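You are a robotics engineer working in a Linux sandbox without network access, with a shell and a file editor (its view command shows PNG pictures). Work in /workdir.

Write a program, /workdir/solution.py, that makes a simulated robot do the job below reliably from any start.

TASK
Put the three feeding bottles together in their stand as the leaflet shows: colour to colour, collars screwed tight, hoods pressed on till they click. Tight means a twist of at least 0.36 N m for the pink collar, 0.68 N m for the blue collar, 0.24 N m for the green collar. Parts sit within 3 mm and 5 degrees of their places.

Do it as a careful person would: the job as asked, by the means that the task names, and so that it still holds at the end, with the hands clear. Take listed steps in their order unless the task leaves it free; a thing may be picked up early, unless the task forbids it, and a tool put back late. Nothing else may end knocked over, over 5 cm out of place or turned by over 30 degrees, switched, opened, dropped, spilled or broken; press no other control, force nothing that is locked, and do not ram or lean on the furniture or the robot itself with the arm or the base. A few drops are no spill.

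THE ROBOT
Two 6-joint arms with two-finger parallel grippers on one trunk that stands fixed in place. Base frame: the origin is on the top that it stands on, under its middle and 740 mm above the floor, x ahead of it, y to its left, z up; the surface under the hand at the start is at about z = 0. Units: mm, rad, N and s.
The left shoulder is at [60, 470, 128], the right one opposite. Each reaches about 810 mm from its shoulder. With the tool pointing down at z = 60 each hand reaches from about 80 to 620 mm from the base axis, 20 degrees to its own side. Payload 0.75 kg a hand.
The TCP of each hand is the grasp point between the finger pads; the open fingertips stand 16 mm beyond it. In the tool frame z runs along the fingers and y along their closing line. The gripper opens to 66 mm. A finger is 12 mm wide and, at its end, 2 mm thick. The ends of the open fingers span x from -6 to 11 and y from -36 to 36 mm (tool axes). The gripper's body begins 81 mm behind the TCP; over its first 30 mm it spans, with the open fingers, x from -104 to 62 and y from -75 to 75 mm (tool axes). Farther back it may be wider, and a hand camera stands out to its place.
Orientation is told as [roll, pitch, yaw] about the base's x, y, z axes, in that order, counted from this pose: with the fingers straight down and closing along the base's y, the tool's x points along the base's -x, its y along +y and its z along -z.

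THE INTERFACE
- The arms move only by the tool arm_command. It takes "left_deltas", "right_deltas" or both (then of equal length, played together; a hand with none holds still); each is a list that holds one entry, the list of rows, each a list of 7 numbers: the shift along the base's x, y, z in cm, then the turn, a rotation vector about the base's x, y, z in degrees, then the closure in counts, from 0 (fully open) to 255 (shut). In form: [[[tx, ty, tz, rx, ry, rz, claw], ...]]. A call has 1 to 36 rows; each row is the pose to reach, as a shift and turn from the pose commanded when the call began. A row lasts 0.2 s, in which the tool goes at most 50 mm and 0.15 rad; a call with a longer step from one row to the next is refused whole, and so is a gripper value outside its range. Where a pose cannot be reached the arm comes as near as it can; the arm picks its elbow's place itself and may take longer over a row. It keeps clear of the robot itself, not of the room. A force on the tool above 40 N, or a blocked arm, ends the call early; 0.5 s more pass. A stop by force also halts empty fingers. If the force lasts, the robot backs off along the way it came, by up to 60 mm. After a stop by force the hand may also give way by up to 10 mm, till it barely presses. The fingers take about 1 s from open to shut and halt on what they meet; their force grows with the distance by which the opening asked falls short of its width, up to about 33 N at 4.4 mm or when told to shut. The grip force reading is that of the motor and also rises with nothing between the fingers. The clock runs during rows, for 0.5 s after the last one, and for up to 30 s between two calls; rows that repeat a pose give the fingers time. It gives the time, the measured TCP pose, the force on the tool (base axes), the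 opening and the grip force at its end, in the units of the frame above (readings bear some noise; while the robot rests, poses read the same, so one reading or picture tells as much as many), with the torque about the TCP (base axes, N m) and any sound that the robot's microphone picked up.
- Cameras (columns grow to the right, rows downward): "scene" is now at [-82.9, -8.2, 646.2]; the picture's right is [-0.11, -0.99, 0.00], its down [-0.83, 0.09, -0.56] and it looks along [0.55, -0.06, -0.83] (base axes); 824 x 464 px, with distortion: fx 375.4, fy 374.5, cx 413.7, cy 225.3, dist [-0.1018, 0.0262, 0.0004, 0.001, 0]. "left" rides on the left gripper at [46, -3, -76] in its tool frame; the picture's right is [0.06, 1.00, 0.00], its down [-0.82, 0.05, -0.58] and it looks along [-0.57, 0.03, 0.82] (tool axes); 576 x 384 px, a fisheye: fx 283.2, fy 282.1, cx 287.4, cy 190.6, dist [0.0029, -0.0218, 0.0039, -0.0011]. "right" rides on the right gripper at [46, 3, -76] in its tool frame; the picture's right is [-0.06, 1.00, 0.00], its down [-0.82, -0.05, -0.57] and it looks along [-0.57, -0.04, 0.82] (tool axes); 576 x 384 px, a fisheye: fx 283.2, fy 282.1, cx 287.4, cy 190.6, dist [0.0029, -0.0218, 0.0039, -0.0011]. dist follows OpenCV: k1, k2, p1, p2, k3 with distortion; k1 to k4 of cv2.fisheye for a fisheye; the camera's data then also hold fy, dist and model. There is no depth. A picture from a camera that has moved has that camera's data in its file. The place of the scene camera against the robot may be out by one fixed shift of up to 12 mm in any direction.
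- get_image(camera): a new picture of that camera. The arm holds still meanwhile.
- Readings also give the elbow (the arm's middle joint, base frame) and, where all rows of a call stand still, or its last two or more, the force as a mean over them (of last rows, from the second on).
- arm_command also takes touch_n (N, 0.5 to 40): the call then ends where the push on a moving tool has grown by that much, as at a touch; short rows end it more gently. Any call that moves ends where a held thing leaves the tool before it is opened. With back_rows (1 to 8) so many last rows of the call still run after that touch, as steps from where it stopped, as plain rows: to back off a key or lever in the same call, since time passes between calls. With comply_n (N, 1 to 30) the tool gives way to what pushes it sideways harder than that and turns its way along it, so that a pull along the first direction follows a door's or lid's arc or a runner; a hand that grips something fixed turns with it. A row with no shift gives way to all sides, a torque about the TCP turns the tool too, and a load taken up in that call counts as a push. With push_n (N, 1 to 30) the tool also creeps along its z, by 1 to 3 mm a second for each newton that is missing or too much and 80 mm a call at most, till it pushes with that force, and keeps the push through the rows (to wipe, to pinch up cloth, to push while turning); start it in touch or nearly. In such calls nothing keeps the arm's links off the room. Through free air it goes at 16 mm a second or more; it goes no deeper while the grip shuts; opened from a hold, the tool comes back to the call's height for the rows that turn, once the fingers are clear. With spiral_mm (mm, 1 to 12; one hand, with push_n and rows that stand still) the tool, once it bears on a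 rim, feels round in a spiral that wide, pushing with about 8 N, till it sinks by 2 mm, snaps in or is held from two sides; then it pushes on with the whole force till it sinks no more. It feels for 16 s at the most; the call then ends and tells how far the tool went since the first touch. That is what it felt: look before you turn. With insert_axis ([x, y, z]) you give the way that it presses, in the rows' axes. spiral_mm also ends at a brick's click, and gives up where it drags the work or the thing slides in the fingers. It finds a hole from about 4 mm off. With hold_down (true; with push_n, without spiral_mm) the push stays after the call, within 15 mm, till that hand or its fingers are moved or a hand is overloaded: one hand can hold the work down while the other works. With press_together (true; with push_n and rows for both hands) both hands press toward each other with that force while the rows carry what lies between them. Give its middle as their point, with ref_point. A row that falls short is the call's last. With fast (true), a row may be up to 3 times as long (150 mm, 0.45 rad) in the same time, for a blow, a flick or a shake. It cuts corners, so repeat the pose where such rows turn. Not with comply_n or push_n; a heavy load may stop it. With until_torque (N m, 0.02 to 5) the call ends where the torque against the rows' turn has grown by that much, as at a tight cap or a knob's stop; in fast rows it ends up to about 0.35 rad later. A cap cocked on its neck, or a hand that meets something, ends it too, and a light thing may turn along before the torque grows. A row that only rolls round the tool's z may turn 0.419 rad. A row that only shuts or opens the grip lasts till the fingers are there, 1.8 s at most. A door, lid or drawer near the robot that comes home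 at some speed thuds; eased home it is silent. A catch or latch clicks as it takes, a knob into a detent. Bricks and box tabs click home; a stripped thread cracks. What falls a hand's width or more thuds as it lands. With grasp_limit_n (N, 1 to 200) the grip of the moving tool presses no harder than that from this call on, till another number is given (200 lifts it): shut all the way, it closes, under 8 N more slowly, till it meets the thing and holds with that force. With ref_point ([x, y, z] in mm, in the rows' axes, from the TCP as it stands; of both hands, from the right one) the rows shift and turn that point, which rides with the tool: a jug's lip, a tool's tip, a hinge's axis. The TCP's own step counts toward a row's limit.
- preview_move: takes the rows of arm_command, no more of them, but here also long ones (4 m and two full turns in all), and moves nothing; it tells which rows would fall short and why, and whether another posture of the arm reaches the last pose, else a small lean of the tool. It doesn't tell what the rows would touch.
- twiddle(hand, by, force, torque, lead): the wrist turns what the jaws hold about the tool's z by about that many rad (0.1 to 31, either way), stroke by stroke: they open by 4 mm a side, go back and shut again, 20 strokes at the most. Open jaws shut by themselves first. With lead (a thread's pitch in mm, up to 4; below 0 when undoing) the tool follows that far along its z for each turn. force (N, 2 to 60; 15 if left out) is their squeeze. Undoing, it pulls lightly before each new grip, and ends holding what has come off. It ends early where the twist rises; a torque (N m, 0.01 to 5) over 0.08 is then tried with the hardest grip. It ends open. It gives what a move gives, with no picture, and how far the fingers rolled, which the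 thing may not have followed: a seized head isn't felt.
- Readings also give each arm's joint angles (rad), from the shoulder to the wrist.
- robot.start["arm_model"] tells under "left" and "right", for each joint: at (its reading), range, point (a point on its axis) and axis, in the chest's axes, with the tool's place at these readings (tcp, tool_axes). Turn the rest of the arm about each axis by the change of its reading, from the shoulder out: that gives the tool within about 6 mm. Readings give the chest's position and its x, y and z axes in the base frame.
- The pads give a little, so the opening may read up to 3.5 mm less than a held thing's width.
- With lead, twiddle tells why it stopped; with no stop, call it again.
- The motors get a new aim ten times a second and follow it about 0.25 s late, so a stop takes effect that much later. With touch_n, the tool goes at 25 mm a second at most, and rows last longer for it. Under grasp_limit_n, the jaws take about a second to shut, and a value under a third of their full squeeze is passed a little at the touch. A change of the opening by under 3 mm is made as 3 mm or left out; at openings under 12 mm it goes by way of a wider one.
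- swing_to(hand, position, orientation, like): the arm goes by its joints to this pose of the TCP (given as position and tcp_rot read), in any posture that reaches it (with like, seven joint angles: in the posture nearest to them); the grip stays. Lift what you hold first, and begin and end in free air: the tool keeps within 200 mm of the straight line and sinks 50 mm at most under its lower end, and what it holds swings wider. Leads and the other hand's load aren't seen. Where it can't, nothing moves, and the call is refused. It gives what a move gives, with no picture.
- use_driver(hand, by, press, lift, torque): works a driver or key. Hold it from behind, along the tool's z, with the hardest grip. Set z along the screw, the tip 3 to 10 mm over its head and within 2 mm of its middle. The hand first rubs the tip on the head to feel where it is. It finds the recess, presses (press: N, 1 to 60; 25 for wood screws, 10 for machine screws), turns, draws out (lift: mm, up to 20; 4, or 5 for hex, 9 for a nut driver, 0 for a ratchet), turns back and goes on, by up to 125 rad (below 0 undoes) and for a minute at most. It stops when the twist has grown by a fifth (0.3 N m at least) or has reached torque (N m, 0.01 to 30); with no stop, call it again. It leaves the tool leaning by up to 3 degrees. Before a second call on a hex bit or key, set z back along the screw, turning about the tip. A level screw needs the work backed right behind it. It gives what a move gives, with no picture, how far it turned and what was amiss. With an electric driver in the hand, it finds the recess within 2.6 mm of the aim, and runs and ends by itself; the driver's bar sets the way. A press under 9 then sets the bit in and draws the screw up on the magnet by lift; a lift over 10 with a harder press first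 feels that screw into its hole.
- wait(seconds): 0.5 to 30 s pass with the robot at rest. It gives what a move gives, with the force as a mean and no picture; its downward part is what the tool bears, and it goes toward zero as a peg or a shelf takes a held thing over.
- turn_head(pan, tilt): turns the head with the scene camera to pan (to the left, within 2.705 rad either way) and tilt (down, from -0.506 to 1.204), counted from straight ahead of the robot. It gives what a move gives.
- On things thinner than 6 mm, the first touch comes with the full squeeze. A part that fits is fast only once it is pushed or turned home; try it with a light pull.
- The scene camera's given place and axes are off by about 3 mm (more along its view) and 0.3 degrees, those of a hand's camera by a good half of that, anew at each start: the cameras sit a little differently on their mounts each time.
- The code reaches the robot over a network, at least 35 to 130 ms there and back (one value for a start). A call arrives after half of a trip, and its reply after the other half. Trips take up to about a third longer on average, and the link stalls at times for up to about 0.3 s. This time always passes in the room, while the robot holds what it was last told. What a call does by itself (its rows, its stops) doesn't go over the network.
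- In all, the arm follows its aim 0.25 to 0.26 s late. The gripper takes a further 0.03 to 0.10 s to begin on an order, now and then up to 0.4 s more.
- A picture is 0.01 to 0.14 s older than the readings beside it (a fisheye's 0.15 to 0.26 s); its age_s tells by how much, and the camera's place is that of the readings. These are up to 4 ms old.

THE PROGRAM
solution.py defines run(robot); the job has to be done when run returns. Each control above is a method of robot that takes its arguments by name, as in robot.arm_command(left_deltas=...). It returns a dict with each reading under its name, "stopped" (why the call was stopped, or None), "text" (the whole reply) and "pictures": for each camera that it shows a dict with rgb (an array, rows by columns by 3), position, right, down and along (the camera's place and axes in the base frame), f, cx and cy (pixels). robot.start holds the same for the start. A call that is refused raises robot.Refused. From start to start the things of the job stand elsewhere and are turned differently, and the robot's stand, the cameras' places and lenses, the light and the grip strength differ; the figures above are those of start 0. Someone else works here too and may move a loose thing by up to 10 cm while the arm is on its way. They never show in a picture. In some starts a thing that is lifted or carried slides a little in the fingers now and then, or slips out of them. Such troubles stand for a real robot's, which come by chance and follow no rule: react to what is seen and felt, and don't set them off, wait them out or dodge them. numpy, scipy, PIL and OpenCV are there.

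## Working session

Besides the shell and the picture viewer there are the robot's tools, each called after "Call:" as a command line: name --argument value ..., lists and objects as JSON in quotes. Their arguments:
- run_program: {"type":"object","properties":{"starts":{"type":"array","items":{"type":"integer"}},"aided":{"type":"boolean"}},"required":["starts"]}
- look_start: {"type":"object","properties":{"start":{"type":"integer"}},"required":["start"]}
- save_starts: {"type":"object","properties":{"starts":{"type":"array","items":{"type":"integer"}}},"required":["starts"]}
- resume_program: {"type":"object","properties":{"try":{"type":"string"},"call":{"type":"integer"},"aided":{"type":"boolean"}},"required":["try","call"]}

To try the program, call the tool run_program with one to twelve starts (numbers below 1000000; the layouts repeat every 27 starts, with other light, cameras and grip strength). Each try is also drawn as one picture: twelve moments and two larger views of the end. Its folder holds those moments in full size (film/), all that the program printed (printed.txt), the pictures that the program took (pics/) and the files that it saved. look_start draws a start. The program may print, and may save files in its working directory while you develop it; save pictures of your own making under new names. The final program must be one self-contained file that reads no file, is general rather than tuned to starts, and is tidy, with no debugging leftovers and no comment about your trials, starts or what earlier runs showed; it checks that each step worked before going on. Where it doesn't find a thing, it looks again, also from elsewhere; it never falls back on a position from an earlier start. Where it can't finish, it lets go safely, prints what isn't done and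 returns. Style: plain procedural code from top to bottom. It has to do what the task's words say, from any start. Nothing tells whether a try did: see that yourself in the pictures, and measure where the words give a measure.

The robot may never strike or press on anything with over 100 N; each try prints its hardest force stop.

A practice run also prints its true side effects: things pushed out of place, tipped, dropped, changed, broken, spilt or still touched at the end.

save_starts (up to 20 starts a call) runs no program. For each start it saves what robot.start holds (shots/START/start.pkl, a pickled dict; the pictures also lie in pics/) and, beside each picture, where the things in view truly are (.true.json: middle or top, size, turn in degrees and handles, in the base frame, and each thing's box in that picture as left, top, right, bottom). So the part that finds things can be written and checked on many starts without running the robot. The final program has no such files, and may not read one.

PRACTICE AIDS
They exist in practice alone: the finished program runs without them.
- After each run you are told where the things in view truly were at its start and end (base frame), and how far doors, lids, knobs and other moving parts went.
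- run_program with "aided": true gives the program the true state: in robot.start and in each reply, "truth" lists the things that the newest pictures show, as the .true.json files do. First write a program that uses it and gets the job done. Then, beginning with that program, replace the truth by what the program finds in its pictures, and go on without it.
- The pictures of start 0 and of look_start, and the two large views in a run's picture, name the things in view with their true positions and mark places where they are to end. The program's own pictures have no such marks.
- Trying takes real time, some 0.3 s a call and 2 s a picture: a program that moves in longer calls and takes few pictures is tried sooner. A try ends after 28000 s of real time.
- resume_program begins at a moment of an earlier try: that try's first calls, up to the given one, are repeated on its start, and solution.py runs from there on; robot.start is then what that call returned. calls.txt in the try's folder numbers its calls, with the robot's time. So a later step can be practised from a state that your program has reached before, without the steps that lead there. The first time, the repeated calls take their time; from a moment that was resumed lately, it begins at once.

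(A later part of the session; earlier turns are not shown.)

```bash
cd /workdir && cat src/p3*
```

```text
# ---------------------------------------------------------------- shapes

COLOURS = ("pink", "blue", "green")
MAT_TOP, PLATE_TOP = 8.0, 18.0

# Cross-sections: radius and height above the foot, anticlockwise.
PROFILES = {kind: np.array(points, float) for kind, points in {
    "ring": [(28, 0), (32, 0), (32.1, 22), (28, 22)],
    "bottle": [(0, 0), (26.5, 0), (26.8, 8), (25.6, 42), (27, 77), (27, 94), (20.3, 107), (20.3, 125), (0, 125)],
    "teat": [(0, 0), (14, 0), (17, 4), (17, 6), (20, 6), (20.2, 9), (14.6, 9), (14.6, 21.3), (12.2, 27),
             (7.9, 31), (5.2, 33.3), (5.6, 40), (4.7, 44), (2.4, 46), (0, 46)],
    "collar": [(22, 0), (27.3, 0), (27.5, 16), (24, 16), (23.7, 22.7), (15.7, 23), (15.7, 17), (22, 17)],
    "hood": [(0, 0), (26.8, 0), (27, 27.5), (20.2, 46), (12.5, 48.5), (0, 48.5)]}.items()}
HEIGHT = {kind: p[:, 1].max() for kind, p in PROFILES.items()}
RADIUS = {kind: p[:, 0].max() for kind, p in PROFILES.items()}
BAND = (77.0, 94.0)     # the only coloured stretch of a bottle

THINGS = []     # each: kind, colour, foot, axis, and the ring that it is seated over, if any
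ROOM = {}       # the mat, the leaflet and the cloth


def middle_of(thing):
    return thing["foot"] + thing["axis"] * HEIGHT[thing["kind"]] / 2


def name_of(thing):
    return thing["colour"] + " " + thing["kind"]


def lowest_point(kind, axis):
    """Height of the lowest point of a thing above its foot."""
    radius, height = PROFILES[kind].T
    return np.min(height * axis[2] - radius * np.hypot(axis[0], axis[1]))


def hull_points(thing):
    angles = np.arange(12) * np.pi / 6
    local = np.concatenate([np.column_stack([r * np.cos(angles), r * np.sin(angles), np.full(12, z)])
                            for r, z in PROFILES[thing["kind"]] if r > 0])
    return local @ frame_of(thing["axis"]).T + thing["foot"]


@lru_cache(None)
def section_image(kind):
    image = np.zeros((600, 160), np.uint8)
    cv2.fillPoly(image, [np.round((PROFILES[kind] + [0, 2]) * 4).astype(np.int32)], 1)
    return cv2.erode(image, np.ones((3, 3), np.uint8)).astype(bool)


def inside(kind, points):
    radius = np.minimum(np.hypot(points[..., 0], points[..., 1]) * 4 + 0.5, 159).astype(int)
    return section_image(kind)[np.clip((points[..., 2] + 2) * 4 + 0.5, 0, 599).astype(int), radius]


@lru_cache(None)
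def outline(kind, elevation_step, distance_step):
    """The outline seen from an eye in the thing's xz plane: points, outward normals, which are coloured."""
    distance, elevation = np.exp(distance_step / 12), np.radians(3 * elevation_step)
    eye = distance * np.array([np.cos(elevation), 0, np.sin(elevation)]) + UP * HEIGHT[kind] / 2
    step = np.clip(distance / 130, 1.5, 4)
    corners = PROFILES[kind]
    sides = np.roll(corners, -1, 0) - corners
    normals = unit(sides[:, ::-1] * [1, -1])
    pieces = []
    for i, (r, z) in enumerate(corners):
        angle = np.linspace(0, 2 * np.pi, int(2 * np.pi * r / step), endpoint=False)
        ring = np.column_stack([np.cos(angle), np.sin(angle), 0 * angle])
        before, after = (n[0] * (ring @ eye - r) + n[1] * (eye[2] - z) > 0 for n in normals[[i - 1, i]])
        band_edge = kind == "bottle" and z in BAND
        if band_edge:
            ring, out = ring[ring @ eye - r > 0.2 * distance], np.array([0, z - np.mean(BAND)])
        else:
            ring, out = ring[(before != after) & (sides[i - 1] @ normals[i] > 0)], normals[i - 1] + normals[i]
        pieces.append((ring * r + z * UP, np.cross(UP, ring), ring * out[0] + out[1] * UP, band_edge))
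        graze = (r * normals[i, 0] - normals[i, 1] * (eye[2] - z)) / (normals[i, 0] * eye[0] + 1e-9)
        if normals[i, 0] > 0.05 and abs(graze) < 1:
            count = max(1, int(np.linalg.norm(sides[i]) / step))
            for way in (1, -1):
                u = np.array([graze, way * np.sqrt(1 - graze ** 2), 0])
                run = np.tile(u * sides[i, 0] + sides[i, 1] * UP, (count, 1))
                points = u * r + z * UP + (np.arange(count)[:, None] + 0.5) / count * run
                pieces.append((points, run, 0 * run + u * normals[i, 0] + normals[i, 1] * UP, z == BAND[0]))
    points, runs, outs = (np.concatenate([p[k] for p in pieces]) for k in range(3))
    coloured = np.concatenate([np.full(len(p[0]), p[3] or kind != "bottle") for p in pieces])
    across = unit(np.cross(eye - points, runs))
    across *= np.sign(np.sum(across * outs, 1))[:, None]
    depths = np.concatenate([np.arange(1, 70, 1.5), -np.arange(1, 70, 1.5)])[:, None]
    hidden = inside(kind, (points + 0.3 * unit(outs))[:, None] + unit(eye - points)[:, None] * depths).any(1)
    keep = ~hidden | (coloured & (kind == "bottle"))
    return points[keep], across[keep], coloured[keep]


# ---------------------------------------------------------------- cameras

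FAR = 5000.0
MOUNT = {}      # per hand: its camera's place and axes in the tool frame, as told
GAINS = {}      # per camera: the white balance
ERRORS = np.zeros(42)
ERRORS_OF = {"left": slice(0, 18), "right": slice(18, 36), "scene": slice(36, 42)}
ARM_SPREAD = np.concatenate([np.radians([1, 1, 1, 3, 2, 4]), [3, 3, 2], [0.009] * 3, [1.5] * 3, [0.003] * 3])
ERROR_SPREAD = np.concatenate([ARM_SPREAD, ARM_SPREAD, [6] * 3, [0.006] * 3])


def told_pose(picture):
    u, _, v = np.linalg.svd(np.array([picture["right"], picture["down"], picture["along"]], float).T)
    return np.array(picture["position"], float), u @ v


def hand_camera(hand, arm, joints):
    tcp, axes = forward(arm, joints)[:2]
    return tcp + axes @ (MOUNT[hand][0] + arm["camera_shift"]), axes @ arm["camera_turn"] @ MOUNT[hand][1]


def camera_pose(view, errors):
    """Where a picture was truly taken from, given the errors of arms and cameras."""
    camera = view["camera"]
    error = errors[ERRORS_OF[camera]]
    if camera == "scene":
        return view["told"][0] + error[:3], turn(error[3:]) @ view["told"][1]
    return hand_camera(camera, arm_model(camera, error), view["joints"])


def project(view, points):
    x, y, z = np.moveaxis((points - view["place"]) @ view["axes"], -1, 0)
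    k = view["dist"]
    if view["fisheye"]:
        r = np.hypot(x, y) + 1e-9
        angle = np.arctan2(r, z)
        a = np.minimum(angle, 1.5) ** 2
        gain = angle * (1 + a * (k[0] + a * (k[1] + a * (k[2] + a * k[3])))) / r
        flat = [x * gain, y * gain]
    else:
        x, y = x / np.maximum(z, 1), y / np.maximum(z, 1)
        a = np.minimum(x * x + y * y, 4)
        gain = 1 + a * (k[0] + a * (k[1] + a * k[4]))
        flat = [x * gain + 2 * k[2] * x * y + k[3] * (a + 2 * x * x),
                y * gain + k[2] * (a + 2 * y * y) + 2 * k[3] * x * y]
    return np.stack(flat, -1) * view["focal"] + view["centre"]


def point_at(view, pixel, height):
    """Where the ray through a pixel comes down to a height; None if it doesn't."""
    aim = pixel
    for _ in range(8):
        flat = (aim - view["centre"]) / view["focal"]
        r = np.linalg.norm(flat) + 1e-9
        ray = view["axes"] @ np.append(flat, r / np.tan(r) if view["fisheye"] else 1)
        aim = aim + pixel - project(view, view["place"] + 100 * ray)
    if ray[2] > -0.15 or view["place"][2] < height:
        return None
    return view["place"] + ray * (height - view["place"][2]) / ray[2]


def sample(image, pixels):
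    flat = pixels.reshape(-1, pixels.shape[-2], 2).astype(np.float32)
    values = cv2.remap(image, flat[..., 0], flat[..., 1], cv2.INTER_LINEAR, borderMode=cv2.BORDER_REPLICATE)
    return values.reshape(pixels.shape[:-1] + image.shape[2:]).astype(np.float32)


def colour_share(view, rgb, colour):
    """How surely these values are of a colour, from 0 to 1."""
    r, g, b = np.moveaxis(rgb * GAINS[view["camera"]], -1, 0)
    top = np.maximum(np.maximum(r, g), b) + 25
    tests = {"pink": lambda: [(r - g, 0.08, 0.22), (b - g, -0.04, 0.03)],
             "green": lambda: [(g - np.maximum(r, b), 0.04, 0.2)],
             "blue": lambda: [(b - r, 0.22, 0.42), (b - g, 0.02, 0.08)],
             "latex": lambda: [(g - b, -0.02, 0.14), (r - g, -0.06, -0.01), (r - g, 0.3, 0.2)],
             "orange": lambda: [(r - g, 0.06, 0.12), (g - b, 0.12, 0.2)]}[colour]()
    lit = np.clip((top - 40) / 25, 0, 1)
    return lit * np.prod([np.clip((v / top - none) / (full - none), 0, 1) for v, none, full in tests], 0)


def clear_depths(view):
    """For each pixel: how far the camera sees there before an arm is in the way."""
    discs = []
    for hand in HANDS:
        centres, radii = arm_balls(hand, joints_now(hand), opening_now(hand))
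        if hand == view["camera"]:
            centres, radii = centres[:ON_FINGERS], radii[:ON_FINGERS]
        distances = np.linalg.norm(centres - view["place"], axis=1)
        sizes = 1.25 * view["focal"][0] * (radii + 2) / distances + 8
        discs += zip(distances - radii - 12, sizes, *np.clip(project(view, centres), -5000, 5000).T)
    depths = np.full(view["rgb"].shape[:2], FAR, np.float32)
    for depth, size, column, row in sorted(discs, reverse=True):
        cv2.circle(depths, (int(column), int(row)), int(size), float(depth), -1)
    if view["fisheye"]:
        rows, columns = np.indices(depths.shape)
        depths[np.hypot(columns - view["centre"][0], rows - view["centre"][1]) > 230] = 0
    depths[view["rgb"].max(2) >= 48] = FAR
    depths[[0, -1]], depths[:, [0, -1]] = 0, 0
    return cv2.erode(depths, np.ones((7, 7), np.uint8))


def take_view(robot, camera):
    """A new picture, with the place from which it was taken."""
    picture = robot.get_image(camera=camera)["pictures"][camera]
    view = {"camera": camera, "rgb": cv2.GaussianBlur(np.ascontiguousarray(picture["rgb"]), (0, 0), 0.7),
            "told": told_pose(picture), "fisheye": picture["model"] == "fisheye", "dist": picture["dist"],
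            "focal": np.array([picture["f"], picture["fy"]]), "centre": np.array([picture["cx"], picture["cy"]]),
            "play": 0.01, "shift": np.zeros(3)}
    if camera in HANDS:
        axes = view["told"][1] @ MOUNT[camera][1].T
        view["joints"] = joints_at(camera, view["told"][0] - axes @ MOUNT[camera][0], axes)
    view["place"], view["axes"] = camera_pose(view, ERRORS)
    view["clear_to"] = clear_depths(view)
    return view


# ---------------------------------------------------------------- fitting shapes to pictures

# Edges are sought mainly in the hue, which shading and shadows leave alone.
CONTRAST = np.array([[0.1, 1, 0.58], [0.1, -1, 0.58], [0.1, 0, -1.16]], np.float32)


def seen_outline(view, thing):
    """The part of a thing's outline that a picture can show, and how much of the whole that is."""
    frame = frame_of(thing["axis"])
    eye = (view["place"] - middle_of(thing)) @ frame
    distance = max(np.linalg.norm(eye), 45)
    frame = frame @ about(2, np.arctan2(eye[1], eye[0]))
    points, across, coloured = outline(
        thing["kind"], round(np.degrees(np.arcsin(eye[2] / distance)) / 3), round(12 * np.log(distance)))
    points, across = points @ frame.T @ thing.get("squash", LEVEL) + thing["foot"], across @ frame.T
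    pixels, beside = project(view, np.stack([points, points + 0.1 * across]))
    spots = np.clip(np.round(pixels), 0, np.array(view["clear_to"].shape[::-1]) - 1).astype(int)
    keep = view["clear_to"][spots[:, 1], spots[:, 0]] > np.linalg.norm(points - view["place"], axis=1)
    others = [t for t in THINGS if t is not thing] if keep.any() else []
    if others:
        rays, sight = unit(view["place"] - points), unit(view["place"] - middle_of(thing))
        offsets = np.array([middle_of(t) for t in others]) - middle_of(thing)
        depths = offsets @ sight
        misses = np.linalg.norm(offsets - depths[:, None] * sight, axis=1)
        for other, depth, miss in zip(others, depths, misses):
            half, alike = 20 + HEIGHT[other["kind"]] / 2, other["colour"] == thing["colour"]
            if miss < half + 20 + HEIGHT[thing["kind"]] / 2 and depth < distance and (alike or depth > -2 * half):
                steps = np.sum((middle_of(other) - points) * rays, 1)[:, None] + np.arange(-half, half, 2.5)
                local = (points[:, None] + steps[..., None] * rays[:, None] - other["foot"]) @ frame_of(other["axis"])
                keep &= ~(inside(other["kind"], local) & ((steps > 1) | (alike and other["kind"] != "bottle"))).any(1)
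    return {"points": points[keep], "across": across[keep], "coloured": coloured[keep], "pixels": pixels[keep],
            "normals": unit(beside - pixels)[keep], "scale": 10 * np.linalg.norm(beside - pixels, axis=1)[keep],
            "share": np.sum(keep & coloured) / max(coloured.sum(), 25)}


def find_edges(view, thing, line, reach):
    """For each outline point: how far outward the picture's edge lies (px), and how clear it is."""
    reach = np.clip(reach * np.median(line["scale"]), 1.8, 22)
    t = np.arange(-reach - 2.5, reach + 2.6, 0.5)
    rgb = sample(view["rgb"], line["pixels"][:, None] + t[:, None] * line["normals"][:, None])
    share = np.maximum(colour_share(view, rgb, thing["colour"]), np.clip((rgb.min(2) - 215) / 50, 0, 0.45))
    change = (rgb[:, 5:-3] - rgb[:, 3:-5]) @ CONTRAST
    change[~line["coloured"], :, 0] *= 4
    slope = np.linalg.norm(change, axis=2)
    drop = np.where(line["coloured"][:, None], np.clip(share[:, :-8] - share[:, 8:], 0, 1), 0.35)
    t = t[4:-4]
    peak = (slope[:, 1:-1] >= slope[:, :-2]) & (slope[:, 1:-1] > slope[:, 2:])
    merit = peak * (drop * np.sqrt(np.minimum(slope, 30)) * np.exp(-0.5 * (t / reach) ** 2))[:, 1:-1]
    i, j = np.arange(len(slope)), merit.argmax(1) + 1
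    a, b, c = slope[i, j - 1], slope[i, j], slope[i, j + 1]
    clarity = drop[i, j] * np.minimum(b / 6, 1) * (merit.max(1) > 0)
    offsets = t[j] + 0.25 * (a - c) / np.minimum(a - 2 * b + c, -1e-6)
    return np.where(clarity > 0.15, offsets, 0), np.where(clarity > 0.15, np.minimum(1.5 * clarity, 1), 0)


def support(things, views):
    """Which share of the things' visible outline the pictures bear out, and how many outlines' worth they show."""
    scores, weights = [0.0], [1e-9]
    for view in views:
        for thing in things:
            line = seen_outline(view, thing)
            if line["share"] > 0.12:
                offsets, clarity = find_edges(view, thing, line, 2)
                found = (clarity > 0) & (np.abs(offsets) < 0.7 + 0.7 * line["scale"])
                glass = ~line["coloured"]
                score = found[~glass].mean()
                scores.append(score * (0.7 + 0.4 * found[glass].mean()) if glass.any() else score)
                weights.append(line["share"] * np.clip(np.median(line["scale"]), 0.3, 1))
    return np.average(scores, weights=weights), sum(weights)


def best_shift(view, things, reach):
    """The shift in the picture (px) that lays the things' outlines best on their colours, and how well."""
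    steps = np.linspace(-reach, reach, 2 * min(int(reach / 1.5), 24) + 1)
    shifts = np.column_stack(combinations(steps, steps))[:, None]
    total, count = np.zeros(len(shifts)), 0
    for thing in things:
        line = seen_outline(view, thing)
        chosen = np.flatnonzero(line["coloured"])[::max(1, line["coloured"].sum() // 40)]
        if len(chosen) > 8:
            if thing["colour"] not in view:
                view[thing["colour"]] = (255 * colour_share(view, view["rgb"], thing["colour"])).astype(np.uint8)
            pixels, off = line["pixels"][chosen] + shifts, line["normals"][chosen] * (1.5 + reach / 24)
            total += (sample(view[thing["colour"]], pixels - off) - sample(view[thing["colour"]], pixels + off)).sum(1)
            count += 255 * len(chosen)
    best = np.argmax(total * np.exp(-0.15 * np.sum(shifts[:, 0] ** 2, 1) / reach ** 2))
    return shifts[best, 0], total[best] / max(count, 1)


def move_things(things, shift, rotation=np.eye(3), pivot=np.zeros(3)):
    for thing in things:
        thing["foot"] = pivot + rotation @ (thing["foot"] - pivot) + shift
        thing["axis"] = rotation @ thing["axis"]


def slide_to_colours(view, things, reach):
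    """Slides things level, by up to reach (mm), to where a picture shows their colours."""
    middle = np.mean([t["foot"] + t["axis"] * colour_height(t["kind"]) for t in things], 0)
    shift, merit = best_shift(view, things, reach * view["focal"][0] / np.linalg.norm(middle - view["place"]))
    point = point_at(view, project(view, middle) + shift, middle[2])
    if point is None:
        return 0.0
    move_things(things, point - middle)
    return merit


def colour_height(kind):
    return np.mean(BAND) if kind == "bottle" else 0.45 * HEIGHT[kind]


def camera_slopes(view):
    """How the world seems to shift and turn in a picture with each of the errors."""
    if "slopes" not in view:
        view["slopes"] = np.zeros((6, len(ERRORS)))
        place, axes = camera_pose(view, ERRORS)
        for i in range(len(ERRORS))[ERRORS_OF[view["camera"]]]:
            p, r = camera_pose(view, ERRORS + 1e-5 * (np.arange(len(ERRORS)) == i))
            spin = (r @ axes.T)[[2, 0, 1], [1, 2, 0]]
            view["slopes"][:, i] = -np.concatenate([p - place + np.cross(place, spin), spin]) / 1e-5
    return view["slopes"]


def robust_step(rows, misses, weights, tolerance, spread, so_far):
    """A least-squares step that heeds the prior spread and discounts misses beyond the tolerance."""
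    step = np.zeros(len(spread))
    for slack in (3, 1.5, 1, 1):
        weighted = rows.T * (weights / (1 + ((misses - rows @ step) / (slack * tolerance)) ** 2))
        step = np.linalg.solve(weighted @ rows + np.diag(spread ** -2.0), weighted @ misses - so_far / spread ** 2)
    return step


def correct_cameras(step, views):
    ERRORS[:] += step
    for hand in HANDS:
        ARM[hand] = arm_model(hand, ERRORS[ERRORS_OF[hand]].copy())
    for view in views:
        view["place"], view["axes"] = camera_pose(view, ERRORS)


def adjust(bodies, views, reaches, calibrate=False):
    """Fits rigid bodies to the edges in the pictures, and with them the arms' errors or else the cameras' play.

    A body is its things, the spread of its shift (mm) and turn (degrees), and the axes of that spread.
    """
    first = 6 * len(bodies)
    spread = np.concatenate([np.array(body[1]) * np.repeat([1, np.pi / 180], 3) for body in bodies]
                            + [ERROR_SPREAD if calibrate else np.repeat([view["play"] for view in views], 3)])
    so_far = np.append(np.zeros(first), ERRORS if calibrate else [view["shift"] for view in views])
    for reach in reaches:
        terms = []
        pivots = [np.mean([t["foot"] + t["axis"] * min(colour_height(t["kind"]), 40) for t in b[0]], 0) for b in bodies]
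        for i, (things, _, axes) in enumerate(bodies):
            for (k, view), thing in product(enumerate(views), things):
                line = seen_outline(view, thing)
                if line["share"] < 0.1:
                    continue
                offsets, clarity = find_edges(view, thing, line, reach)
                if clarity[line["coloured"]].mean() < 0.2:
                    continue
                push = line["across"] * line["scale"][:, None]
                rows = np.zeros((len(push), len(spread)))
                rows[:, 6 * i:6 * i + 6] = np.hstack([push @ axes, np.cross(line["points"] - pivots[i], push) @ axes])
                if calibrate:
                    rows[:, first:] = np.hstack([push, np.cross(line["points"], push)]) @ camera_slopes(view)
                else:
                    rows[:, first + 3 * k:first + 3 * k + 3] = -push
                noise = 0.35 + 0.2 * line["scale"]
                terms.append((rows, offsets, clarity ** 2 / noise ** 2 * min(1, 20 / len(push)), noise * (0.7 + reach / 3)))
        if not terms:
            return
        step = robust_step(*map(np.concatenate, zip(*terms)), spread, so_far)
        so_far += step
        for i, (things, _, axes) in enumerate(bodies):
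            move_things(things, axes @ step[6 * i:6 * i + 3], turn(axes @ step[6 * i + 3:6 * i + 6]), pivots[i])
        if calibrate:
            correct_cameras(step[first:], views)
        else:
            for view, shift in zip(views, step[first:].reshape(-1, 3)):
                view.update(place=view["place"] + shift, shift=view["shift"] + shift)
```

```bash
cd /workdir && cat src/p4*
```

```text
# ---------------------------------------------------------------- finding things

TABLE = np.array([[230, -660], [720, 660]])     # where things are looked for
GRID = np.stack(np.meshgrid(np.arange(-30, 720, 3.0), np.arange(-660, 660, 3.0), indexing="ij"), -1)


def top_view(view, height):
    """The picture laid out on GRID at a height."""
    return sample(view["rgb"], project(view, np.dstack([GRID, np.full(GRID.shape[:2], height)])))


def find_rectangle(image, typical, half, seen_to):
    """Centre and axes of a bright rectangle in a top view, from its typical pixels and its edge up to some x."""
    slopes = np.array(np.gradient(cv2.GaussianBlur(image, (0, 0), 1)))
    slopes /= np.linalg.norm(slopes, axis=0) + 0.015
    filling = cv2.blur(typical.astype(np.float32), tuple(int(h / 1.5) for h in half[::-1]), borderType=cv2.BORDER_CONSTANT)
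    size = int(np.hypot(*half) / 3) + 4
    spots = np.stack(np.meshgrid(*[3.0 * np.arange(-size, size + 1)] * 2, indexing="ij"), -1)
    found = []
    for yaw in np.radians(np.arange(-18, 18.1, 1.2)):
        local = spots @ about(2, yaw)[:2, :2]
        filled = np.clip(0.5 - np.max(np.abs(local) - half, -1) / 6, 0, 1).astype(np.float32)
        merit = sum(cv2.filter2D(a, -1, b * (local[..., 0] < seen_to)) for a, b in zip(slopes, np.gradient(filled)))
        merit *= filling ** 3
        found.append((merit.max(), yaw, np.unravel_index(merit.argmax(), merit.shape)))
    _, yaw, spot = max(found)
    return np.append(GRID[spot], 0), about(2, yaw)


def on_mat(point):
    """How far inside the mat's edge a point lies."""
    centre, axes, half = ROOM["mat"]
    return np.min(half[:2] - np.abs((point - centre) @ axes)[..., :2], -1)


def floor_at(point):
    return MAT_TOP if on_mat(point) > 0 else 0.0


def find_room(view):
    """Finds the mat, the leaflet on its dark base and the cloth in the scene picture."""
    rgb = top_view(view, MAT_TOP) + 15
    blueness = np.log(rgb[..., 2] / rgb[..., 0])
    half = np.array([150.0, 350.0, MAT_TOP])
    ROOM["mat"] = (*find_rectangle(blueness, blueness > np.percentile(blueness, 76), half[:2], 200), half)
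    grey = top_view(view, 2).mean(2) + 15
    dark = (grey < 0.55 * np.median(grey)) & (np.abs(GRID[..., 1]) < 350)
    centre, axes = find_rectangle(-np.log(grey), dark, np.array([96.0, 210.0]), 70)
    ROOM["leaflet"] = (centre + axes @ [18.5, 0, 133], axes @ about(1, np.radians(-30)), np.array([4, 212, 155]))
    ROOM["easel"] = (centre + axes @ [-40, 0, 110], axes, np.array([56, 212, 110]))
    orange = colour_share(view, top_view(view, 45), "orange") > 0.5
    count, labels, stats, _ = cv2.connectedComponentsWithStats(cv2.morphologyEx(
        orange.astype(np.uint8), cv2.MORPH_OPEN, np.ones((5, 5), np.uint8)))
    spots = [GRID[labels == i].mean(0) for i in range(1, count) if stats[i, 4] > 1000]
    ROOM["cloth"] = [[*spot, h / 2, 0, 0, 1, r, h / 2] for spot in spots for r, h in ((105, 30), (85, 75), (62, 112))]


def balance_white(views):
    """Sets each camera's gains so that the mat has the same colour in all of them."""
    centre, axes, half = ROOM["mat"]
    points = centre + (np.stack(combinations(np.linspace(-1, 1, 12), np.linspace(-1, 1, 24), [1.2]), 1) * half * 0.8) @ axes.T
    for camera in {view["camera"] for view in views}:
        values = []
        for view in (v for v in views if v["camera"] == camera):
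            pixels = project(view, points)
            values.append(sample(view["rgb"], pixels)[np.all(np.abs(pixels - view["centre"]) < view["centre"], 1)])
        values = np.concatenate(values)
        values = values[(values.min(1) > 60) & (values.max(1) < 245)]
        if len(values) > 30:
            GAINS[camera] = (np.array([0.9, 1, 1.1]) / np.median(values / values[:, 1:2], 0)).astype(np.float32)


def missing():
    """Kind and colour of all that isn't known at present."""
    wanted = [(kind, colour) for kind in ("ring", "bottle", "collar", "hood") for colour in COLOURS]
    wanted += [("teat", "latex")] * 3
    for thing in THINGS:
        wanted.remove((thing["kind"], thing["colour"]))
    return wanted


def blank_sheet(mask, view, centre, axes, half):
    """Clears the pixels that show a flat sheet, which spans the y and z of its axes."""
    steps = np.linspace(-1, 1, 9)
    pixels = project(view, centre + (np.column_stack(combinations([0], steps, steps)) * half) @ axes.T).reshape(9, 9, 2)
    for i, j in product(range(8), range(8)):
        cell = pixels[i:i + 2, j:j + 2].reshape(4, 2)
        if np.ptp(cell, axis=0).max() < 250:
            cv2.fillConvexPoly(mask, cv2.convexHull(cell.astype(np.int32)), 0)


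def loose_blobs(view, colour):
    """Size (mm2) and centre pixel of each patch of a colour over the table that no known thing explains."""
    mask = ((colour_share(view, view["rgb"], colour) > 0.65) & (view["clear_to"] == FAR)).astype(np.uint8)
    blank_sheet(mask, view, *ROOM["leaflet"])
    if colour == "latex":
        blank_sheet(mask, view, np.array([TABLE[1, 0] + 130, 0, 0]), about(1, np.pi / 2), np.array([0, 900, 150]))
    for thing in THINGS:
        if thing["colour"] == colour and (middle_of(thing) - view["place"]) @ view["axes"][:, 2] > 0:
            hull = cv2.convexHull(np.round(project(view, hull_points(thing))).astype(np.int32))
            cv2.fillConvexPoly(mask, hull, 0)
            cv2.polylines(mask, [hull], True, 0, 6)
    _, _, stats, pixels = cv2.connectedComponentsWithStats(mask)
    blobs = []
    for area, pixel in zip(stats[1:, 4], pixels[1:]):
        point = point_at(view, pixel, 45) if area > 25 else None
        if point is not None and np.all((point[:2] > TABLE[0] - 40) & (point[:2] < TABLE[1] + 70)):
            size = area * (np.linalg.norm(point - view["place"]) / view["focal"][0]) ** 2
            if 200 < size < 12000:
                blobs.append((size, pixel))
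    return blobs


def postures(kind, fallen):
    """The axes with which a thing may stand or lie."""
    rise = {"bottle": 0.0, "teat": -0.2, "collar": 0.0, "hood": 0.0}.get(kind)
    if kind == "ring" or not (fallen or kind == "bottle"):
        return [UP]
    return [UP] + [-UP] * fallen + [unit(np.array([np.cos(a), np.sin(a), rise])) for a in np.arange(12) * np.pi / 6]


def views_of(thing, views, count=6):
    """The pictures that show a thing best."""
    merit = [seen_outline(v, thing)["share"] / np.linalg.norm(middle_of(thing) - v["place"]) for v in views]
    return [views[i] for i in np.argsort(merit)[::-1][:count] if merit[i] > 0]


def free_body(thing):
    return [thing], [8, 8, 3, 1, 1, 1] if thing["kind"] == "ring" else [8, 8, 4, 10, 10, 10], LEVEL


def clashes(thing):
    """Whether a supposed thing would be where a known one is, or off the table."""
    middle = middle_of(thing)
    rest = thing["foot"][2] + lowest_point(thing["kind"], thing["axis"]) - (10 if thing["kind"] == "ring" else 0)
    return (np.any(middle[:2] < TABLE[0]) or np.any(middle[:2] > TABLE[1]) or not -9 < rest < 24
            or any(np.linalg.norm(middle - middle_of(t)) < 28 for t in THINGS if t is not thing))


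def explain_blob(view, pixel, colour, views, fallen):
    """The missing thing, in the pose, that fits a patch of colour best; with its support."""
    guesses = []
    for kind in sorted({kind for kind, c in missing() if c == colour}):
        for axis in postures(kind, fallen):
            foot_height = (PLATE_TOP if kind == "ring" else 6) - lowest_point(kind, axis)
            point = point_at(view, pixel, foot_height + axis[2] * colour_height(kind))
            if point is not None:
                guess = {"kind": kind, "colour": colour, "axis": axis, "foot": point - axis * colour_height(kind),
                         "ring": None, "unsure": fallen and kind != "ring"}
                guesses.append((slide_to_colours(view, [guess], 24), guess))
    best = 0.0, None
    for merit, guess in sorted(guesses, key=lambda g: -g[0])[:8 if fallen else 5]:
        near = views_of(guess, views, 5) if merit > 0.15 else []
        if not near:
            continue
        adjust([free_body(guess)], near, (7, 4, 3, 2))
        rivals = [guess]
        if guess["kind"] == "bottle" and lean_of(guess["axis"]) > 45:
            rivals.append(dict(guess, foot=guess["foot"] + guess["axis"] * sum(BAND), axis=-guess["axis"]))
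        for rival in rivals:
            score, seen = support([rival], near)
            score *= min(1, 0.55 + seen)
            if score > best[0] and not clashes(rival):
                best = score, rival
    return best


def search(views, fallen=False):
    """Adds to THINGS whatever of the missing things these pictures show."""
    for colour in COLOURS + ("latex",):
        tried = []
        for enough in (0.72, 0.6, 0.5):
            for view in views:
                fresh = True
                while fresh and any(c == colour for _, c in missing()):
                    fresh = False
                    for _, pixel in sorted(loose_blobs(view, colour), key=lambda b: -b[0]):
                        known = [t for t in tried if t[0] is view and np.linalg.norm(t[1] - pixel) < 3]
                        score, thing = known[0][2] if known else explain_blob(view, pixel, colour, views, fallen)
                        tried.append((view, pixel, (score, thing)))
                        if score > enough and (thing["kind"], colour) in missing() and not clashes(thing):
                            THINGS.append(thing)
                            fresh = True
                            break


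def rest_body(thing):
    """A thing as a body for fitting; one that stands flat is put straight and kept so."""
    flat = lean_of(thing["axis"]) < 4 and abs(on_mat(thing["foot"])) > 6
    if thing["kind"] == "ring" or (flat and abs(thing["foot"][2] - floor_at(thing["foot"])) < 6):
        height = PLATE_TOP if thing["kind"] == "ring" else floor_at(thing["foot"])
        thing["foot"] = np.append(middle_of(thing)[:2], height)
        thing["axis"] = UP
        return [thing], [8, 8, 0.4, 0.4, 0.4, 0.4], LEVEL
    return [thing], [8, 8, 3, 6, 6, 6], LEVEL


def aim_cameras(views):
    """A first estimate of the arms' errors, from where the hands' pictures show the things' colours."""
    for reach in (45, 14):
        rows, misses = [], []
        for view, thing in product(views, THINGS):
            point = thing["foot"] + thing["axis"] * colour_height(thing["kind"])
            if view["fisheye"] and np.linalg.norm(point - view["place"]) < 520 and seen_outline(view, thing)["share"] > 0.6:
                shift, merit = best_shift(view, [thing], reach)
                if merit > 0.3:
                    push = (project(view, point + 0.1 * np.eye(3)) - project(view, point)).T / 0.1
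                    rows.append(np.hstack([push, np.cross(point, push)]) @ camera_slopes(view))
                    misses.append(shift)
        if rows:
            correct_cameras(robust_step(np.vstack(rows), np.concatenate(misses), 1 / 60, reach / 5, ERROR_SPREAD, ERRORS), views)


def calibrate(views):
    """Finds all things, and with them the errors of the arms and cameras; views[0] is the scene's."""
    GAINS.update({camera: np.ones(3, np.float32) for camera in ERRORS_OF})
    find_room(views[0])
    balance_white(views)
    search(views[:1])
    aim_cameras(views)
    adjust([free_body(t) for t in THINGS], views, (7, 5, 3), calibrate=True)
    THINGS[:] = [t for t in THINGS if support([t], views_of(t, views))[0] > 0.6]
    search(views)
    adjust([free_body(t) for t in THINGS], views, (3, 2), calibrate=True)
    find_room(views[0])
    adjust([rest_body(t) for t in THINGS], views, (3, 2, 2), calibrate=True)
```

```bash
cd /workdir && cat src/p5*
```

```text
# ---------------------------------------------------------------- planning

PARTS = ("bottle", "teat", "collar", "hood")    # in the leaflet's order
GRIP_POINT = np.array([3.0, 0.0, 8.0])          # the middle of the pads, in tool axes
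APPROACH = 70                                   # how far a hand comes and goes along its fingers
GRIP_HEIGHT = {"ring": 17, "bottle": 86, "teat": 23.5, "collar": 11, "hood": 15}
OPENING = {"ring": 22, "bottle": 66, "teat": 46, "collar": 66, "hood": 66}
LIFT = {"ring": 80, "bottle": 52, "teat": 45, "collar": 62, "hood": 55}
SEAT = {"bottle": 0, "teat": 119, "collar": 117.5, "hood": 128}     # above the ring's foot
THREAD_DEPTH, THREAD_TURN = 6, 760              # mm and degrees from laid on to tight

# Cylinders (radius, from, to) that cover a thing at rest; circles of balls (spread, height, radius) in the hand.
BULK = {"ring": [(32, 0, 22), (50, -10, 0)], "bottle": [(27, 0, 104), (20.5, 104, 125)],
        "teat": [(20.2, 0, 9), (14.6, 9, 27), (6, 27, 46)], "collar": [(27.5, 0, 23)],
        "hood": [(27, 0, 36), (21, 36, 48.5)]}
LOAD = {"ring": [(28, 6, 24)], "bottle": [(13, 13, 15), (0, 42, 29), (0, 76, 29), (0, 106, 24)],
        "teat": [(10, 7, 11), (0, 32, 15)], "collar": [(14, 11.5, 14)], "hood": [(13, 13, 15), (0, 26, 26)]}
NO_LOAD = np.zeros((0, 4))
HELD = {hand: [] for hand in HANDS}     # what a hand carries: each thing, with its foot and axis in tool axes
CHANCE = np.random.default_rng(1)


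def without(things, some):
    return [t for t in things if not any(t is s for s in some)]


def rings():
    """The stand's rings, from one end to the other."""
    found = sorted((t for t in THINGS if t["kind"] == "ring"), key=name_of)
    if len(found) == 3:
        middle = min(found, key=lambda t: sum(np.linalg.norm(t["foot"] - o["foot"]) for o in found))
        found = without(found, [middle])
        found.insert(1, middle)
    return found


def ring_of(colour):
    return next(ring for ring in rings() if ring["colour"] == colour)


def stack_of(colour, things=THINGS):
    """The parts that are seated over a ring, from the bottom up."""
    return sorted((t for t in things if t["ring"] == colour), key=lambda t: PARTS.index(t["kind"]))


def carried():
    return [thing for hand in HANDS for thing, _, _ in HELD[hand]]


def loose_parts():
    return without([t for t in THINGS if t["kind"] != "ring" and not t["ring"]], carried())


def seat_of(kind, ring):
    """A part as it sits in its place over a ring."""
    return {"kind": kind, "colour": "latex" if kind == "teat" else ring["colour"],
            "foot": ring["foot"] + SEAT[kind] * UP, "axis": UP, "ring": ring["colour"]}


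def filled(stand, last="collar"):
    """The stand with all parts in it up to a kind."""
    return stand + [seat_of(kind, ring) for ring in stand for kind in PARTS[:PARTS.index(last) + 1]]


def obstacles(things):
    rows = [[*(t["foot"] + t["axis"] * (low + high) / 2), *t["axis"], radius, (high - low) / 2]
            for t in things for radius, low, high in BULK[t["kind"]]]
    return np.array(rows + ROOM["cloth"]).reshape(-1, 8)


def load_balls(hand):
    rows = [[*(foot + frame_of(axis) @ [spread * np.cos(a), spread * np.sin(a), height]), radius]
            for thing, foot, axis in HELD[hand] for spread, height, radius in LOAD[thing["kind"]]
            for a in np.arange(6 if spread else 1) * np.pi / 3]
    return np.array(rows).reshape(-1, 4)


def clearance(centres, radii, things, floor_weight):
    """The least gap between each set of balls and the things and the room."""
    gaps = cylinder_distances(centres, obstacles(things))
    for box in ("leaflet", "easel"):
        gaps = np.minimum(gaps, box_distances(centres, ROOM[box]) - 8)
    floor = np.minimum(centres[..., 2], box_distances(centres, ROOM["mat"]))
    return np.minimum(gaps - radii, floor_weight * (floor - radii)).min(-1)


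def stations(hand, tcp, axes, lift):
    """The joints at a grip, on the way to it, and lifted from it."""
    back = APPROACH * axes[..., 2]
    places = [tcp, tcp - back / 2, tcp - back] + [tcp + share * lift * UP for share in (0.5, 1) if lift]
    return inverse(ARM[hand], np.array(places), axes)


def rate_grips(hand, tcp, axes, opening, lift, things, touched, least=2):
    """How well a hand can come to each of some poses and lift from there; 0 where it can't."""
    joints = stations(hand, tcp, axes, lift)
    room, gap = joint_room(joints).min(0) + 0.01 * (2 - least), np.full(len(tcp), 22.0)
    for station in joints:
        left = (room > 0) & (gap > least)
        if left.any():
            centres, radii = arm_balls(hand, station[left], opening)
            gap[left] = np.min([gap[left], clearance(centres, radii, without(things, touched), 3), np.min(
                cylinder_distances(centres[:, ON_FINGERS:], obstacles(touched)) - radii[ON_FINGERS:], 1)], 0)
    return (room > 0) * (gap > least) * (12 * np.log1p(np.maximum(gap, 0) / 4) + 25 * np.clip(room, 0, 0.3))


def is_over(thing, other):
    return np.linalg.norm((middle_of(thing) - other["foot"])[:2]) < 25


def rate_at(hand, place, tcp, axes, things, least=2):
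    """Rates grips on a part at this place, where the fingers may come near it and the parts under it."""
    touched = [place] + [t for t in things if t["ring"] and is_over(place, t)]
    return rate_grips(hand, tcp, axes, OPENING[place["kind"]], LIFT[place["kind"]], things, touched, least)


TILTS, HEADINGS = np.arange(-22.5, 151, 7.5), np.arange(0, 360, 7.5)
GRIPS = tool_axes(*combinations(TILTS, HEADINGS)[::-1])     # relative to an upright part


def grip_tcp(thing, axes):
    return thing["foot"] + thing["axis"] * GRIP_HEIGHT[thing["kind"]] - axes @ GRIP_POINT


def grip_table(hand, place, things):
    """The rating of each grip on a part, by tilt and heading against its axis."""
    axes = frame_of(place["axis"]) @ GRIPS
    return rate_at(hand, place, grip_tcp(place, axes), axes, things).reshape(len(TILTS), -1)


def best_link(thing, goal, things):
    """Merit, hand and tool axes of the best grip that takes a part from where it is to a goal."""
    best, link = 0, (0, None, None)
    for hand in HANDS:
        here = grip_table(hand, thing, things)
        if here.any():
            a, b = here.max(1), grip_table(hand, goal, without(things, [thing])).max(1)
            merit = a * b / (a + b + 1e-9) * (1 - np.abs(TILTS - 20) / 250)
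            liking = merit * np.where(TILTS > 38, 0.7, 1)
            i = liking.argmax()
            if liking[i] > best:
                best, link = liking[i], (merit[i], hand, frame_of(thing["axis"]) @ GRIPS[i * len(HEADINGS) + here[i].argmax()])
    return link


def placing_pose(hand, goal, thing, foot, axis):
    """The best TCP and tool axes that bring a part, which sits so in the hand, to a goal; None if there are none."""
    axes = frame_of(goal["axis"]) @ about(2, np.radians(HEADINGS)) @ frame_of(axis).T
    merit = rate_at(hand, goal, goal["foot"] - axes @ foot, axes, without(THINGS, [thing]))
    best = axes[merit.argmax()]
    return (goal["foot"] - best @ foot, best) if merit.any() else None


def watching_joints(hand, seat, poses):
    """Joints with which a hand's camera shows a seat from the side, clear of the other hand's poses; or None."""
    other, target = OTHER[hand], seat["foot"] + 35 * UP
    centres, radii = arm_balls(other, np.vstack([joints_now(other)] + [stations(other, *pose, 60) for pose in poses]), 66)
    headings, tilts, distances = combinations(ARM[hand]["sense"] * np.arange(34, 147, 14), [18, 30, 42], [220, 270, 330])
    axes = tool_axes(headings, tilts)
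    tcp = target - distances[:, None] * (axes @ unit(np.array([-1, 0, 1]))) - axes @ MOUNT[hand][0]
    joints = np.vstack([joints_now(hand), inverse(ARM[hand], tcp, axes)])
    tcp, axes = forward(ARM[hand], joints)[:2]
    rays = target - tcp - axes @ MOUNT[hand][0]
    x, y, z = np.einsum("ni,nij->jn", unit(rays), axes)
    balls = arm_balls(hand, joints, 66)
    gaps = np.minimum(clearance(*balls, without(THINGS, carried()), 0.6),
                      ball_gaps(*balls, centres.reshape(-1, 3), np.tile(radii, len(centres))) - 15)
    gaps[0] += 6
    across = unit(np.cross(UP, rings()[2]["foot"] - rings()[0]["foot"]))
    merit = (unit(rays) @ across) ** 2 / np.maximum(np.linalg.norm(rays, axis=1), 240) * np.r_[1.45, np.ones(len(tilts))]
    merit *= (np.abs(np.degrees(np.arctan2(-x, z)) - 45) < 15) & (np.abs(y) < 0.45) & (gaps > 22) & (joint_room(joints) > 0.05)
    return joints[merit.argmax()] if merit.any() else None


def off_stand(points, stand):
    """Level distance from the line between the outer rings."""
    a, b = stand[0]["foot"][:2], stand[2]["foot"][:2]
    along = np.clip((points[..., :2] - a) @ (b - a) / np.sum((b - a) ** 2), 0, 1)
    return np.linalg.norm(points[..., :2] - a - along[..., None] * (b - a), axis=-1)


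def free_places(thing, stand, axes, hands):
    """Places on the mat where these hands can let a part wait with one of some axes; the best first."""
    spots = np.column_stack(combinations(np.arange(330, 641, 15.0), np.arange(-450, 451, 15.0), [MAT_TOP + 20]))
    others = obstacles(without(THINGS, [thing]))
    others[:, 6] += 0.15 * others[:, 7]
    room = cylinder_distances(spots, others)
    reach = np.min([np.linalg.norm(spots - ARM[hand]["shoulder"], axis=1) for hand in hands], 0)
    merit = (np.minimum(room, 85) + 0.5 * np.minimum(off_stand(spots, stand), 210)
             - 0.03 * np.linalg.norm(spots - thing["foot"], axis=1) - 0.08 * np.abs(spots[:, 0] - 470))
    merit *= (on_mat(spots) > 34) & (off_stand(spots, stand) > 105) & (room > 42) & (reach < 740)
    merit *= (np.linalg.norm((spots - middle_of(thing))[:, :2], axis=1) > 30) & (off_stand(spots, rings()) > 105)
    places = []
    while merit.max() > 0 and len(places) < 24:
        spot = spots[merit.argmax()]
        merit *= np.linalg.norm(spots - spot, axis=1) > 44
        for axis in axes:
            foot = spot - axis * HEIGHT[thing["kind"]] / 2
            foot[2] = MAT_TOP - lowest_point(thing["kind"], axis)
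            places.append({"kind": thing["kind"], "colour": thing["colour"], "foot": foot, "axis": axis, "ring": None})
    return places


def is_vacant(place):
    return cylinder_distances(hull_points(place), obstacles(without(THINGS, carried()))).min() > 4


def reaches_seat(place, part, stand):
    """Whether a part can be taken from a place straight to a seat in this stand when its turn comes."""
    kind = part["kind"]
    later = filled(stand, kind) + [t for t in without(loose_parts(), [part]) if PARTS.index(t["kind"]) >= PARTS.index(kind)]
    return any(best_link(place, seat_of(kind, ring), later)[0] > 4
               for ring in stand if part.get("for", part["colour"]) in (ring["colour"], "latex"))


def waiting_place(part, stand, lying=False):
    """A place to which a part can be moved now, upright or on its side, and from which it gets to its seat."""
    hands = [hand for hand in HANDS if grip_table(hand, part, THINGS).any()]
    axes = postures(part["kind"], True)[2::3] if lying else [UP]
    for place in free_places(part, stand, axes, hands) if hands else ():
        if best_link(part, place, THINGS)[0] > 3 and reaches_seat(place, part, stand):
            return place
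    return None


def bearing(hand, point):
    x, y, _ = point - ARM[hand]["shoulder"]
    return np.degrees(np.arctan2(y, x))


def screw_plan(ring, things):
    """How one hand holds a bottle while the other turns its collar: the turner's tilt, first heading and stroke."""
    touched = stack_of(ring["colour"], things)
    best, plan = 0, None
    for turner in HANDS:
        holder = OTHER[turner]
        tilts, headings = combinations([4, 11, 18, 25, 32], bearing(turner, ring["foot"]) + np.arange(-110, 111, 5))
        axes = tool_axes(headings, tilts)
        tcp = ring["foot"] + (SEAT["collar"] + 8) * UP - axes @ GRIP_POINT
        joints = inverse(ARM[turner], tcp, axes)
        usable = (rate_grips(turner, tcp, axes, 66, 0, things, touched) > 10) & (joints[:, 1] < 1.13) & (joints[:, 2] > 0.6)
        if not usable.any():
            continue
        turning = arm_balls(turner, joints[usable], 66)
        leans, ways, heights = combinations([58, 67, 76, 85], bearing(holder, ring["foot"]) + np.arange(-60, 61, 6), [46, 58, 70, 82])
        hold_axes = tool_axes(ways, leans)
        hold_tcp = ring["foot"] + heights[:, None] * UP - hold_axes @ GRIP_POINT
        merit = rate_grips(holder, hold_tcp, hold_axes, 66, 0, things, touched)
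        for i in np.argsort(-merit * (1 + 0.3 * np.sin(np.arange(len(merit)) ** 2)))[:min(20, np.sum(merit > 0))]:
            free = usable.copy()
            free[usable] = ball_gaps(*turning, *arm_balls(holder, inverse(ARM[holder], hold_tcp[i], hold_axes[i]), 54)) > 10
            runs = free.reshape(5, -1).astype(int)
            for k in range(1, runs.shape[1]):
                runs[:, k] *= runs[:, k - 1] + 1
            strokes = 5 * (runs.ravel() - 1)
            worth = (strokes >= 20) * (np.minimum(strokes, 110) + 0.01 * strokes - 0.6 * tilts + 2.5 * merit[i])
            j = worth.argmax()
            if worth[j] > best:
                stroke = min(strokes[j], 110)
                best, plan = worth[j], {"turner": turner, "tilt": tilts[j], "stroke": stroke,
                                        "first": headings[j] - (strokes[j] - stroke) / 2,
                                        "hold_axes": hold_axes[i], "hold_height": heights[i], "hold_merit": merit[i]}
    return plan


def fit_for_work(stand, demand):
    """Whether both hands have room to work on all three bottles in a stand that stands so."""
    for ring in sorted(stand, key=lambda r: -r["foot"][0]):
        plan = screw_plan(ring, filled(stand))
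        if not plan or plan["stroke"] < 55 * demand or plan["hold_merit"] < 15 * demand:
            return False
        tables = [grip_table(hand, seat_of("collar", ring), filled(stand)) for hand in HANDS]
        if min(np.sum(table.max(1) > 10) for table in tables) < 3 * demand:
            return False
    return True


def in_the_way(part, stand):
    """Whether a part lies where the stand is to go, or couldn't be brought to its seat there."""
    return (stand[1] is not rings()[1] and off_stand(hull_points(part), stand).min() < 60) or not reaches_seat(part, part, stand)


def stand_places():
    """Places for the stand, lengthwise between the arms, each with a guess at the trouble it brings."""
    parts = np.array([[t["foot"] + t["axis"] * HEIGHT[t["kind"]] * share for share in (0.2, 0.8)] for t in loose_parts()])
    found = []
    for x, y, yaw in product((450, 462, 478, 500), (-110, -85, -60, -35, 35, 60, 85, 110), range(-30, 31, 10)):
        feet = np.array([x, y, PLATE_TOP]) + np.outer([-85, 0, 85], about(2, np.radians(yaw))[:, 0])
        if on_mat(feet).min() > 14 and box_distances(feet, ROOM["leaflet"]).min() > 58:
            stand = [dict(ring, foot=foot) for ring, foot in zip(rings(), feet)]
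            crowding = np.sum(np.clip((120 - off_stand(parts.reshape(-1, 2, 3), stand).min(1)) / 35, 0, 1))
            found.append((crowding + (x - 450) / 50 + abs(abs(feet[2, 1]) - 48) / 30 + abs(yaw) / 50, stand))
    return sorted(found, key=lambda f: f[0])


def best_stand_place():
    """The stand as it had best stand: fit for work, within reach, and with the fewest parts to move first."""
    least, best, weighed = 99, None, 0
    for guess, stand in stand_places():
        if weighed >= 8 and least < 3 or weighed >= 20 or least < 0.3 * guess:
            break
        if fit_for_work(stand, 1):
            weighed += 1
            for goal in (stand, [dict(ring, foot=other["foot"]) for ring, other in zip(stand, stand[::-1])]):
                trouble = 0.3 * guess + (0 if stand_link(goal)[0] > 5 else 7)
                for part in loose_parts():
                    if trouble < least and in_the_way(part, goal):
                        trouble += 1 if trouble + 1 >= least or waiting_place(part, goal) else 4
                if trouble < least:
                    least, best = trouble, goal
    return best


def stand_link(goal):
    """Merit, hand and the two poses for carrying the stand to a goal by the wall of its middle ring."""
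    stand = rings()
    headings, tilts, sides = combinations(np.arange(0, 360, 10), [-15, 0, 10, 20, 30], [-30, 30])
    axes = tool_axes(headings, tilts)
    tcp = grip_tcp(stand[1], axes) + sides[:, None] * axes[..., 1]
    yaws = [np.arctan2(*(s[2]["foot"] - s[0]["foot"])[1::-1]) for s in (stand, goal)]
    rotation = about(2, yaws[1] - yaws[0])
    end = goal[1]["foot"] + (tcp - stand[1]["foot"]) @ rotation.T, rotation @ axes
    staying = [t for t in loose_parts() if off_stand(hull_points(t), goal).min() >= 60]
    best = 0, None, None, None
    for hand in HANDS:
        a = rate_grips(hand, tcp, axes, OPENING["ring"], LIFT["ring"], staying + stand, [stand[1]])
        b = rate_grips(hand, *end, OPENING["ring"], LIFT["ring"], staying + goal, [goal[1]])
        merit = a * b / (a + b + 1e-9) * (1 - np.abs(tilts - 10) / 100)
        i = merit.argmax()
        if merit[i] > best[0]:
            best = merit[i], hand, (tcp[i], axes[i]), (end[0][i], end[1][i])
    return best


def travel_gaps(hand, joints):
    """The room around an arm on its way, with what it carries."""
    balls = arm_balls(hand, joints, opening_now(hand) if HELD[hand] else 66, load_balls(hand))
    other = arm_balls(OTHER[hand], joints_now(OTHER[hand]), 66)
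    return np.minimum(clearance(*balls, without(THINGS, carried()), 0.6), ball_gaps(*balls, *other) - 8)


def route(hand, goal):
    """Corners of a free way from the arm's joints to others; None if none is found."""
    arm, ends = ARM[hand], np.array([joints_now(hand), goal])
    tcp, axes = forward(arm, ends)[:2]
    inward = unit((arm["shoulder"] - tcp) * [1, 1, 0])
    nodes = [inverse(arm, tcp + rise * UP + pull * inward - back * axes[..., 2], axes)
             for rise, pull, back in product((0, 40, 100, 180), (0, 60, 150), (0, 60))][1:]
    nodes.append(ends[0] + CHANCE.random((40, 6)) * (ends[1] - ends[0]) + CHANCE.normal([0, -0.35, 0, 0, 0, 0], 0.2, (40, 6)))
    nodes = np.vstack([ends, np.clip(np.vstack(nodes), JOINT_LOW, JOINT_HIGH)])
    gaps = travel_gaps(hand, nodes)
    places, turned = forward(arm, nodes)[:2]
    swings = np.arccos(np.clip((np.einsum("aij,bij->ab", turned, turned) - 1) / 2, -1, 1))
    cost = (np.hypot(np.linalg.norm(places - places[:, None], axis=2) / 42, swings / 0.13)
            + np.abs(nodes - nodes[:, None]).max(2) + 1 + np.maximum(30 - gaps, 0) / 10)
    cost[:, gaps < min(gaps[:2].min(), 14)] = np.inf
    free = set()
    for _ in range(400):
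        before = dijkstra(cost, indices=0, return_predecessors=True)[1]
        if before[1] < 0:
            break
        way = [1]
        while way[0] != 0:
            way.insert(0, before[way[0]])
        for a, b in zip(way, way[1:]):
            if (a, b) not in free:
                joints = np.linspace(nodes[a], nodes[b], int(4 * cost[a, b]))
                away = np.linalg.norm(forward(arm, joints)[0][:, None] - tcp, axis=2)
                if np.any(travel_gaps(hand, joints) < np.minimum((gaps[:2] - 2 + 0.12 * away).min(1), 16)):
                    cost[a, b] = np.inf
                    break
                free.add((a, b))
        else:
            return nodes[way]
    return None
```

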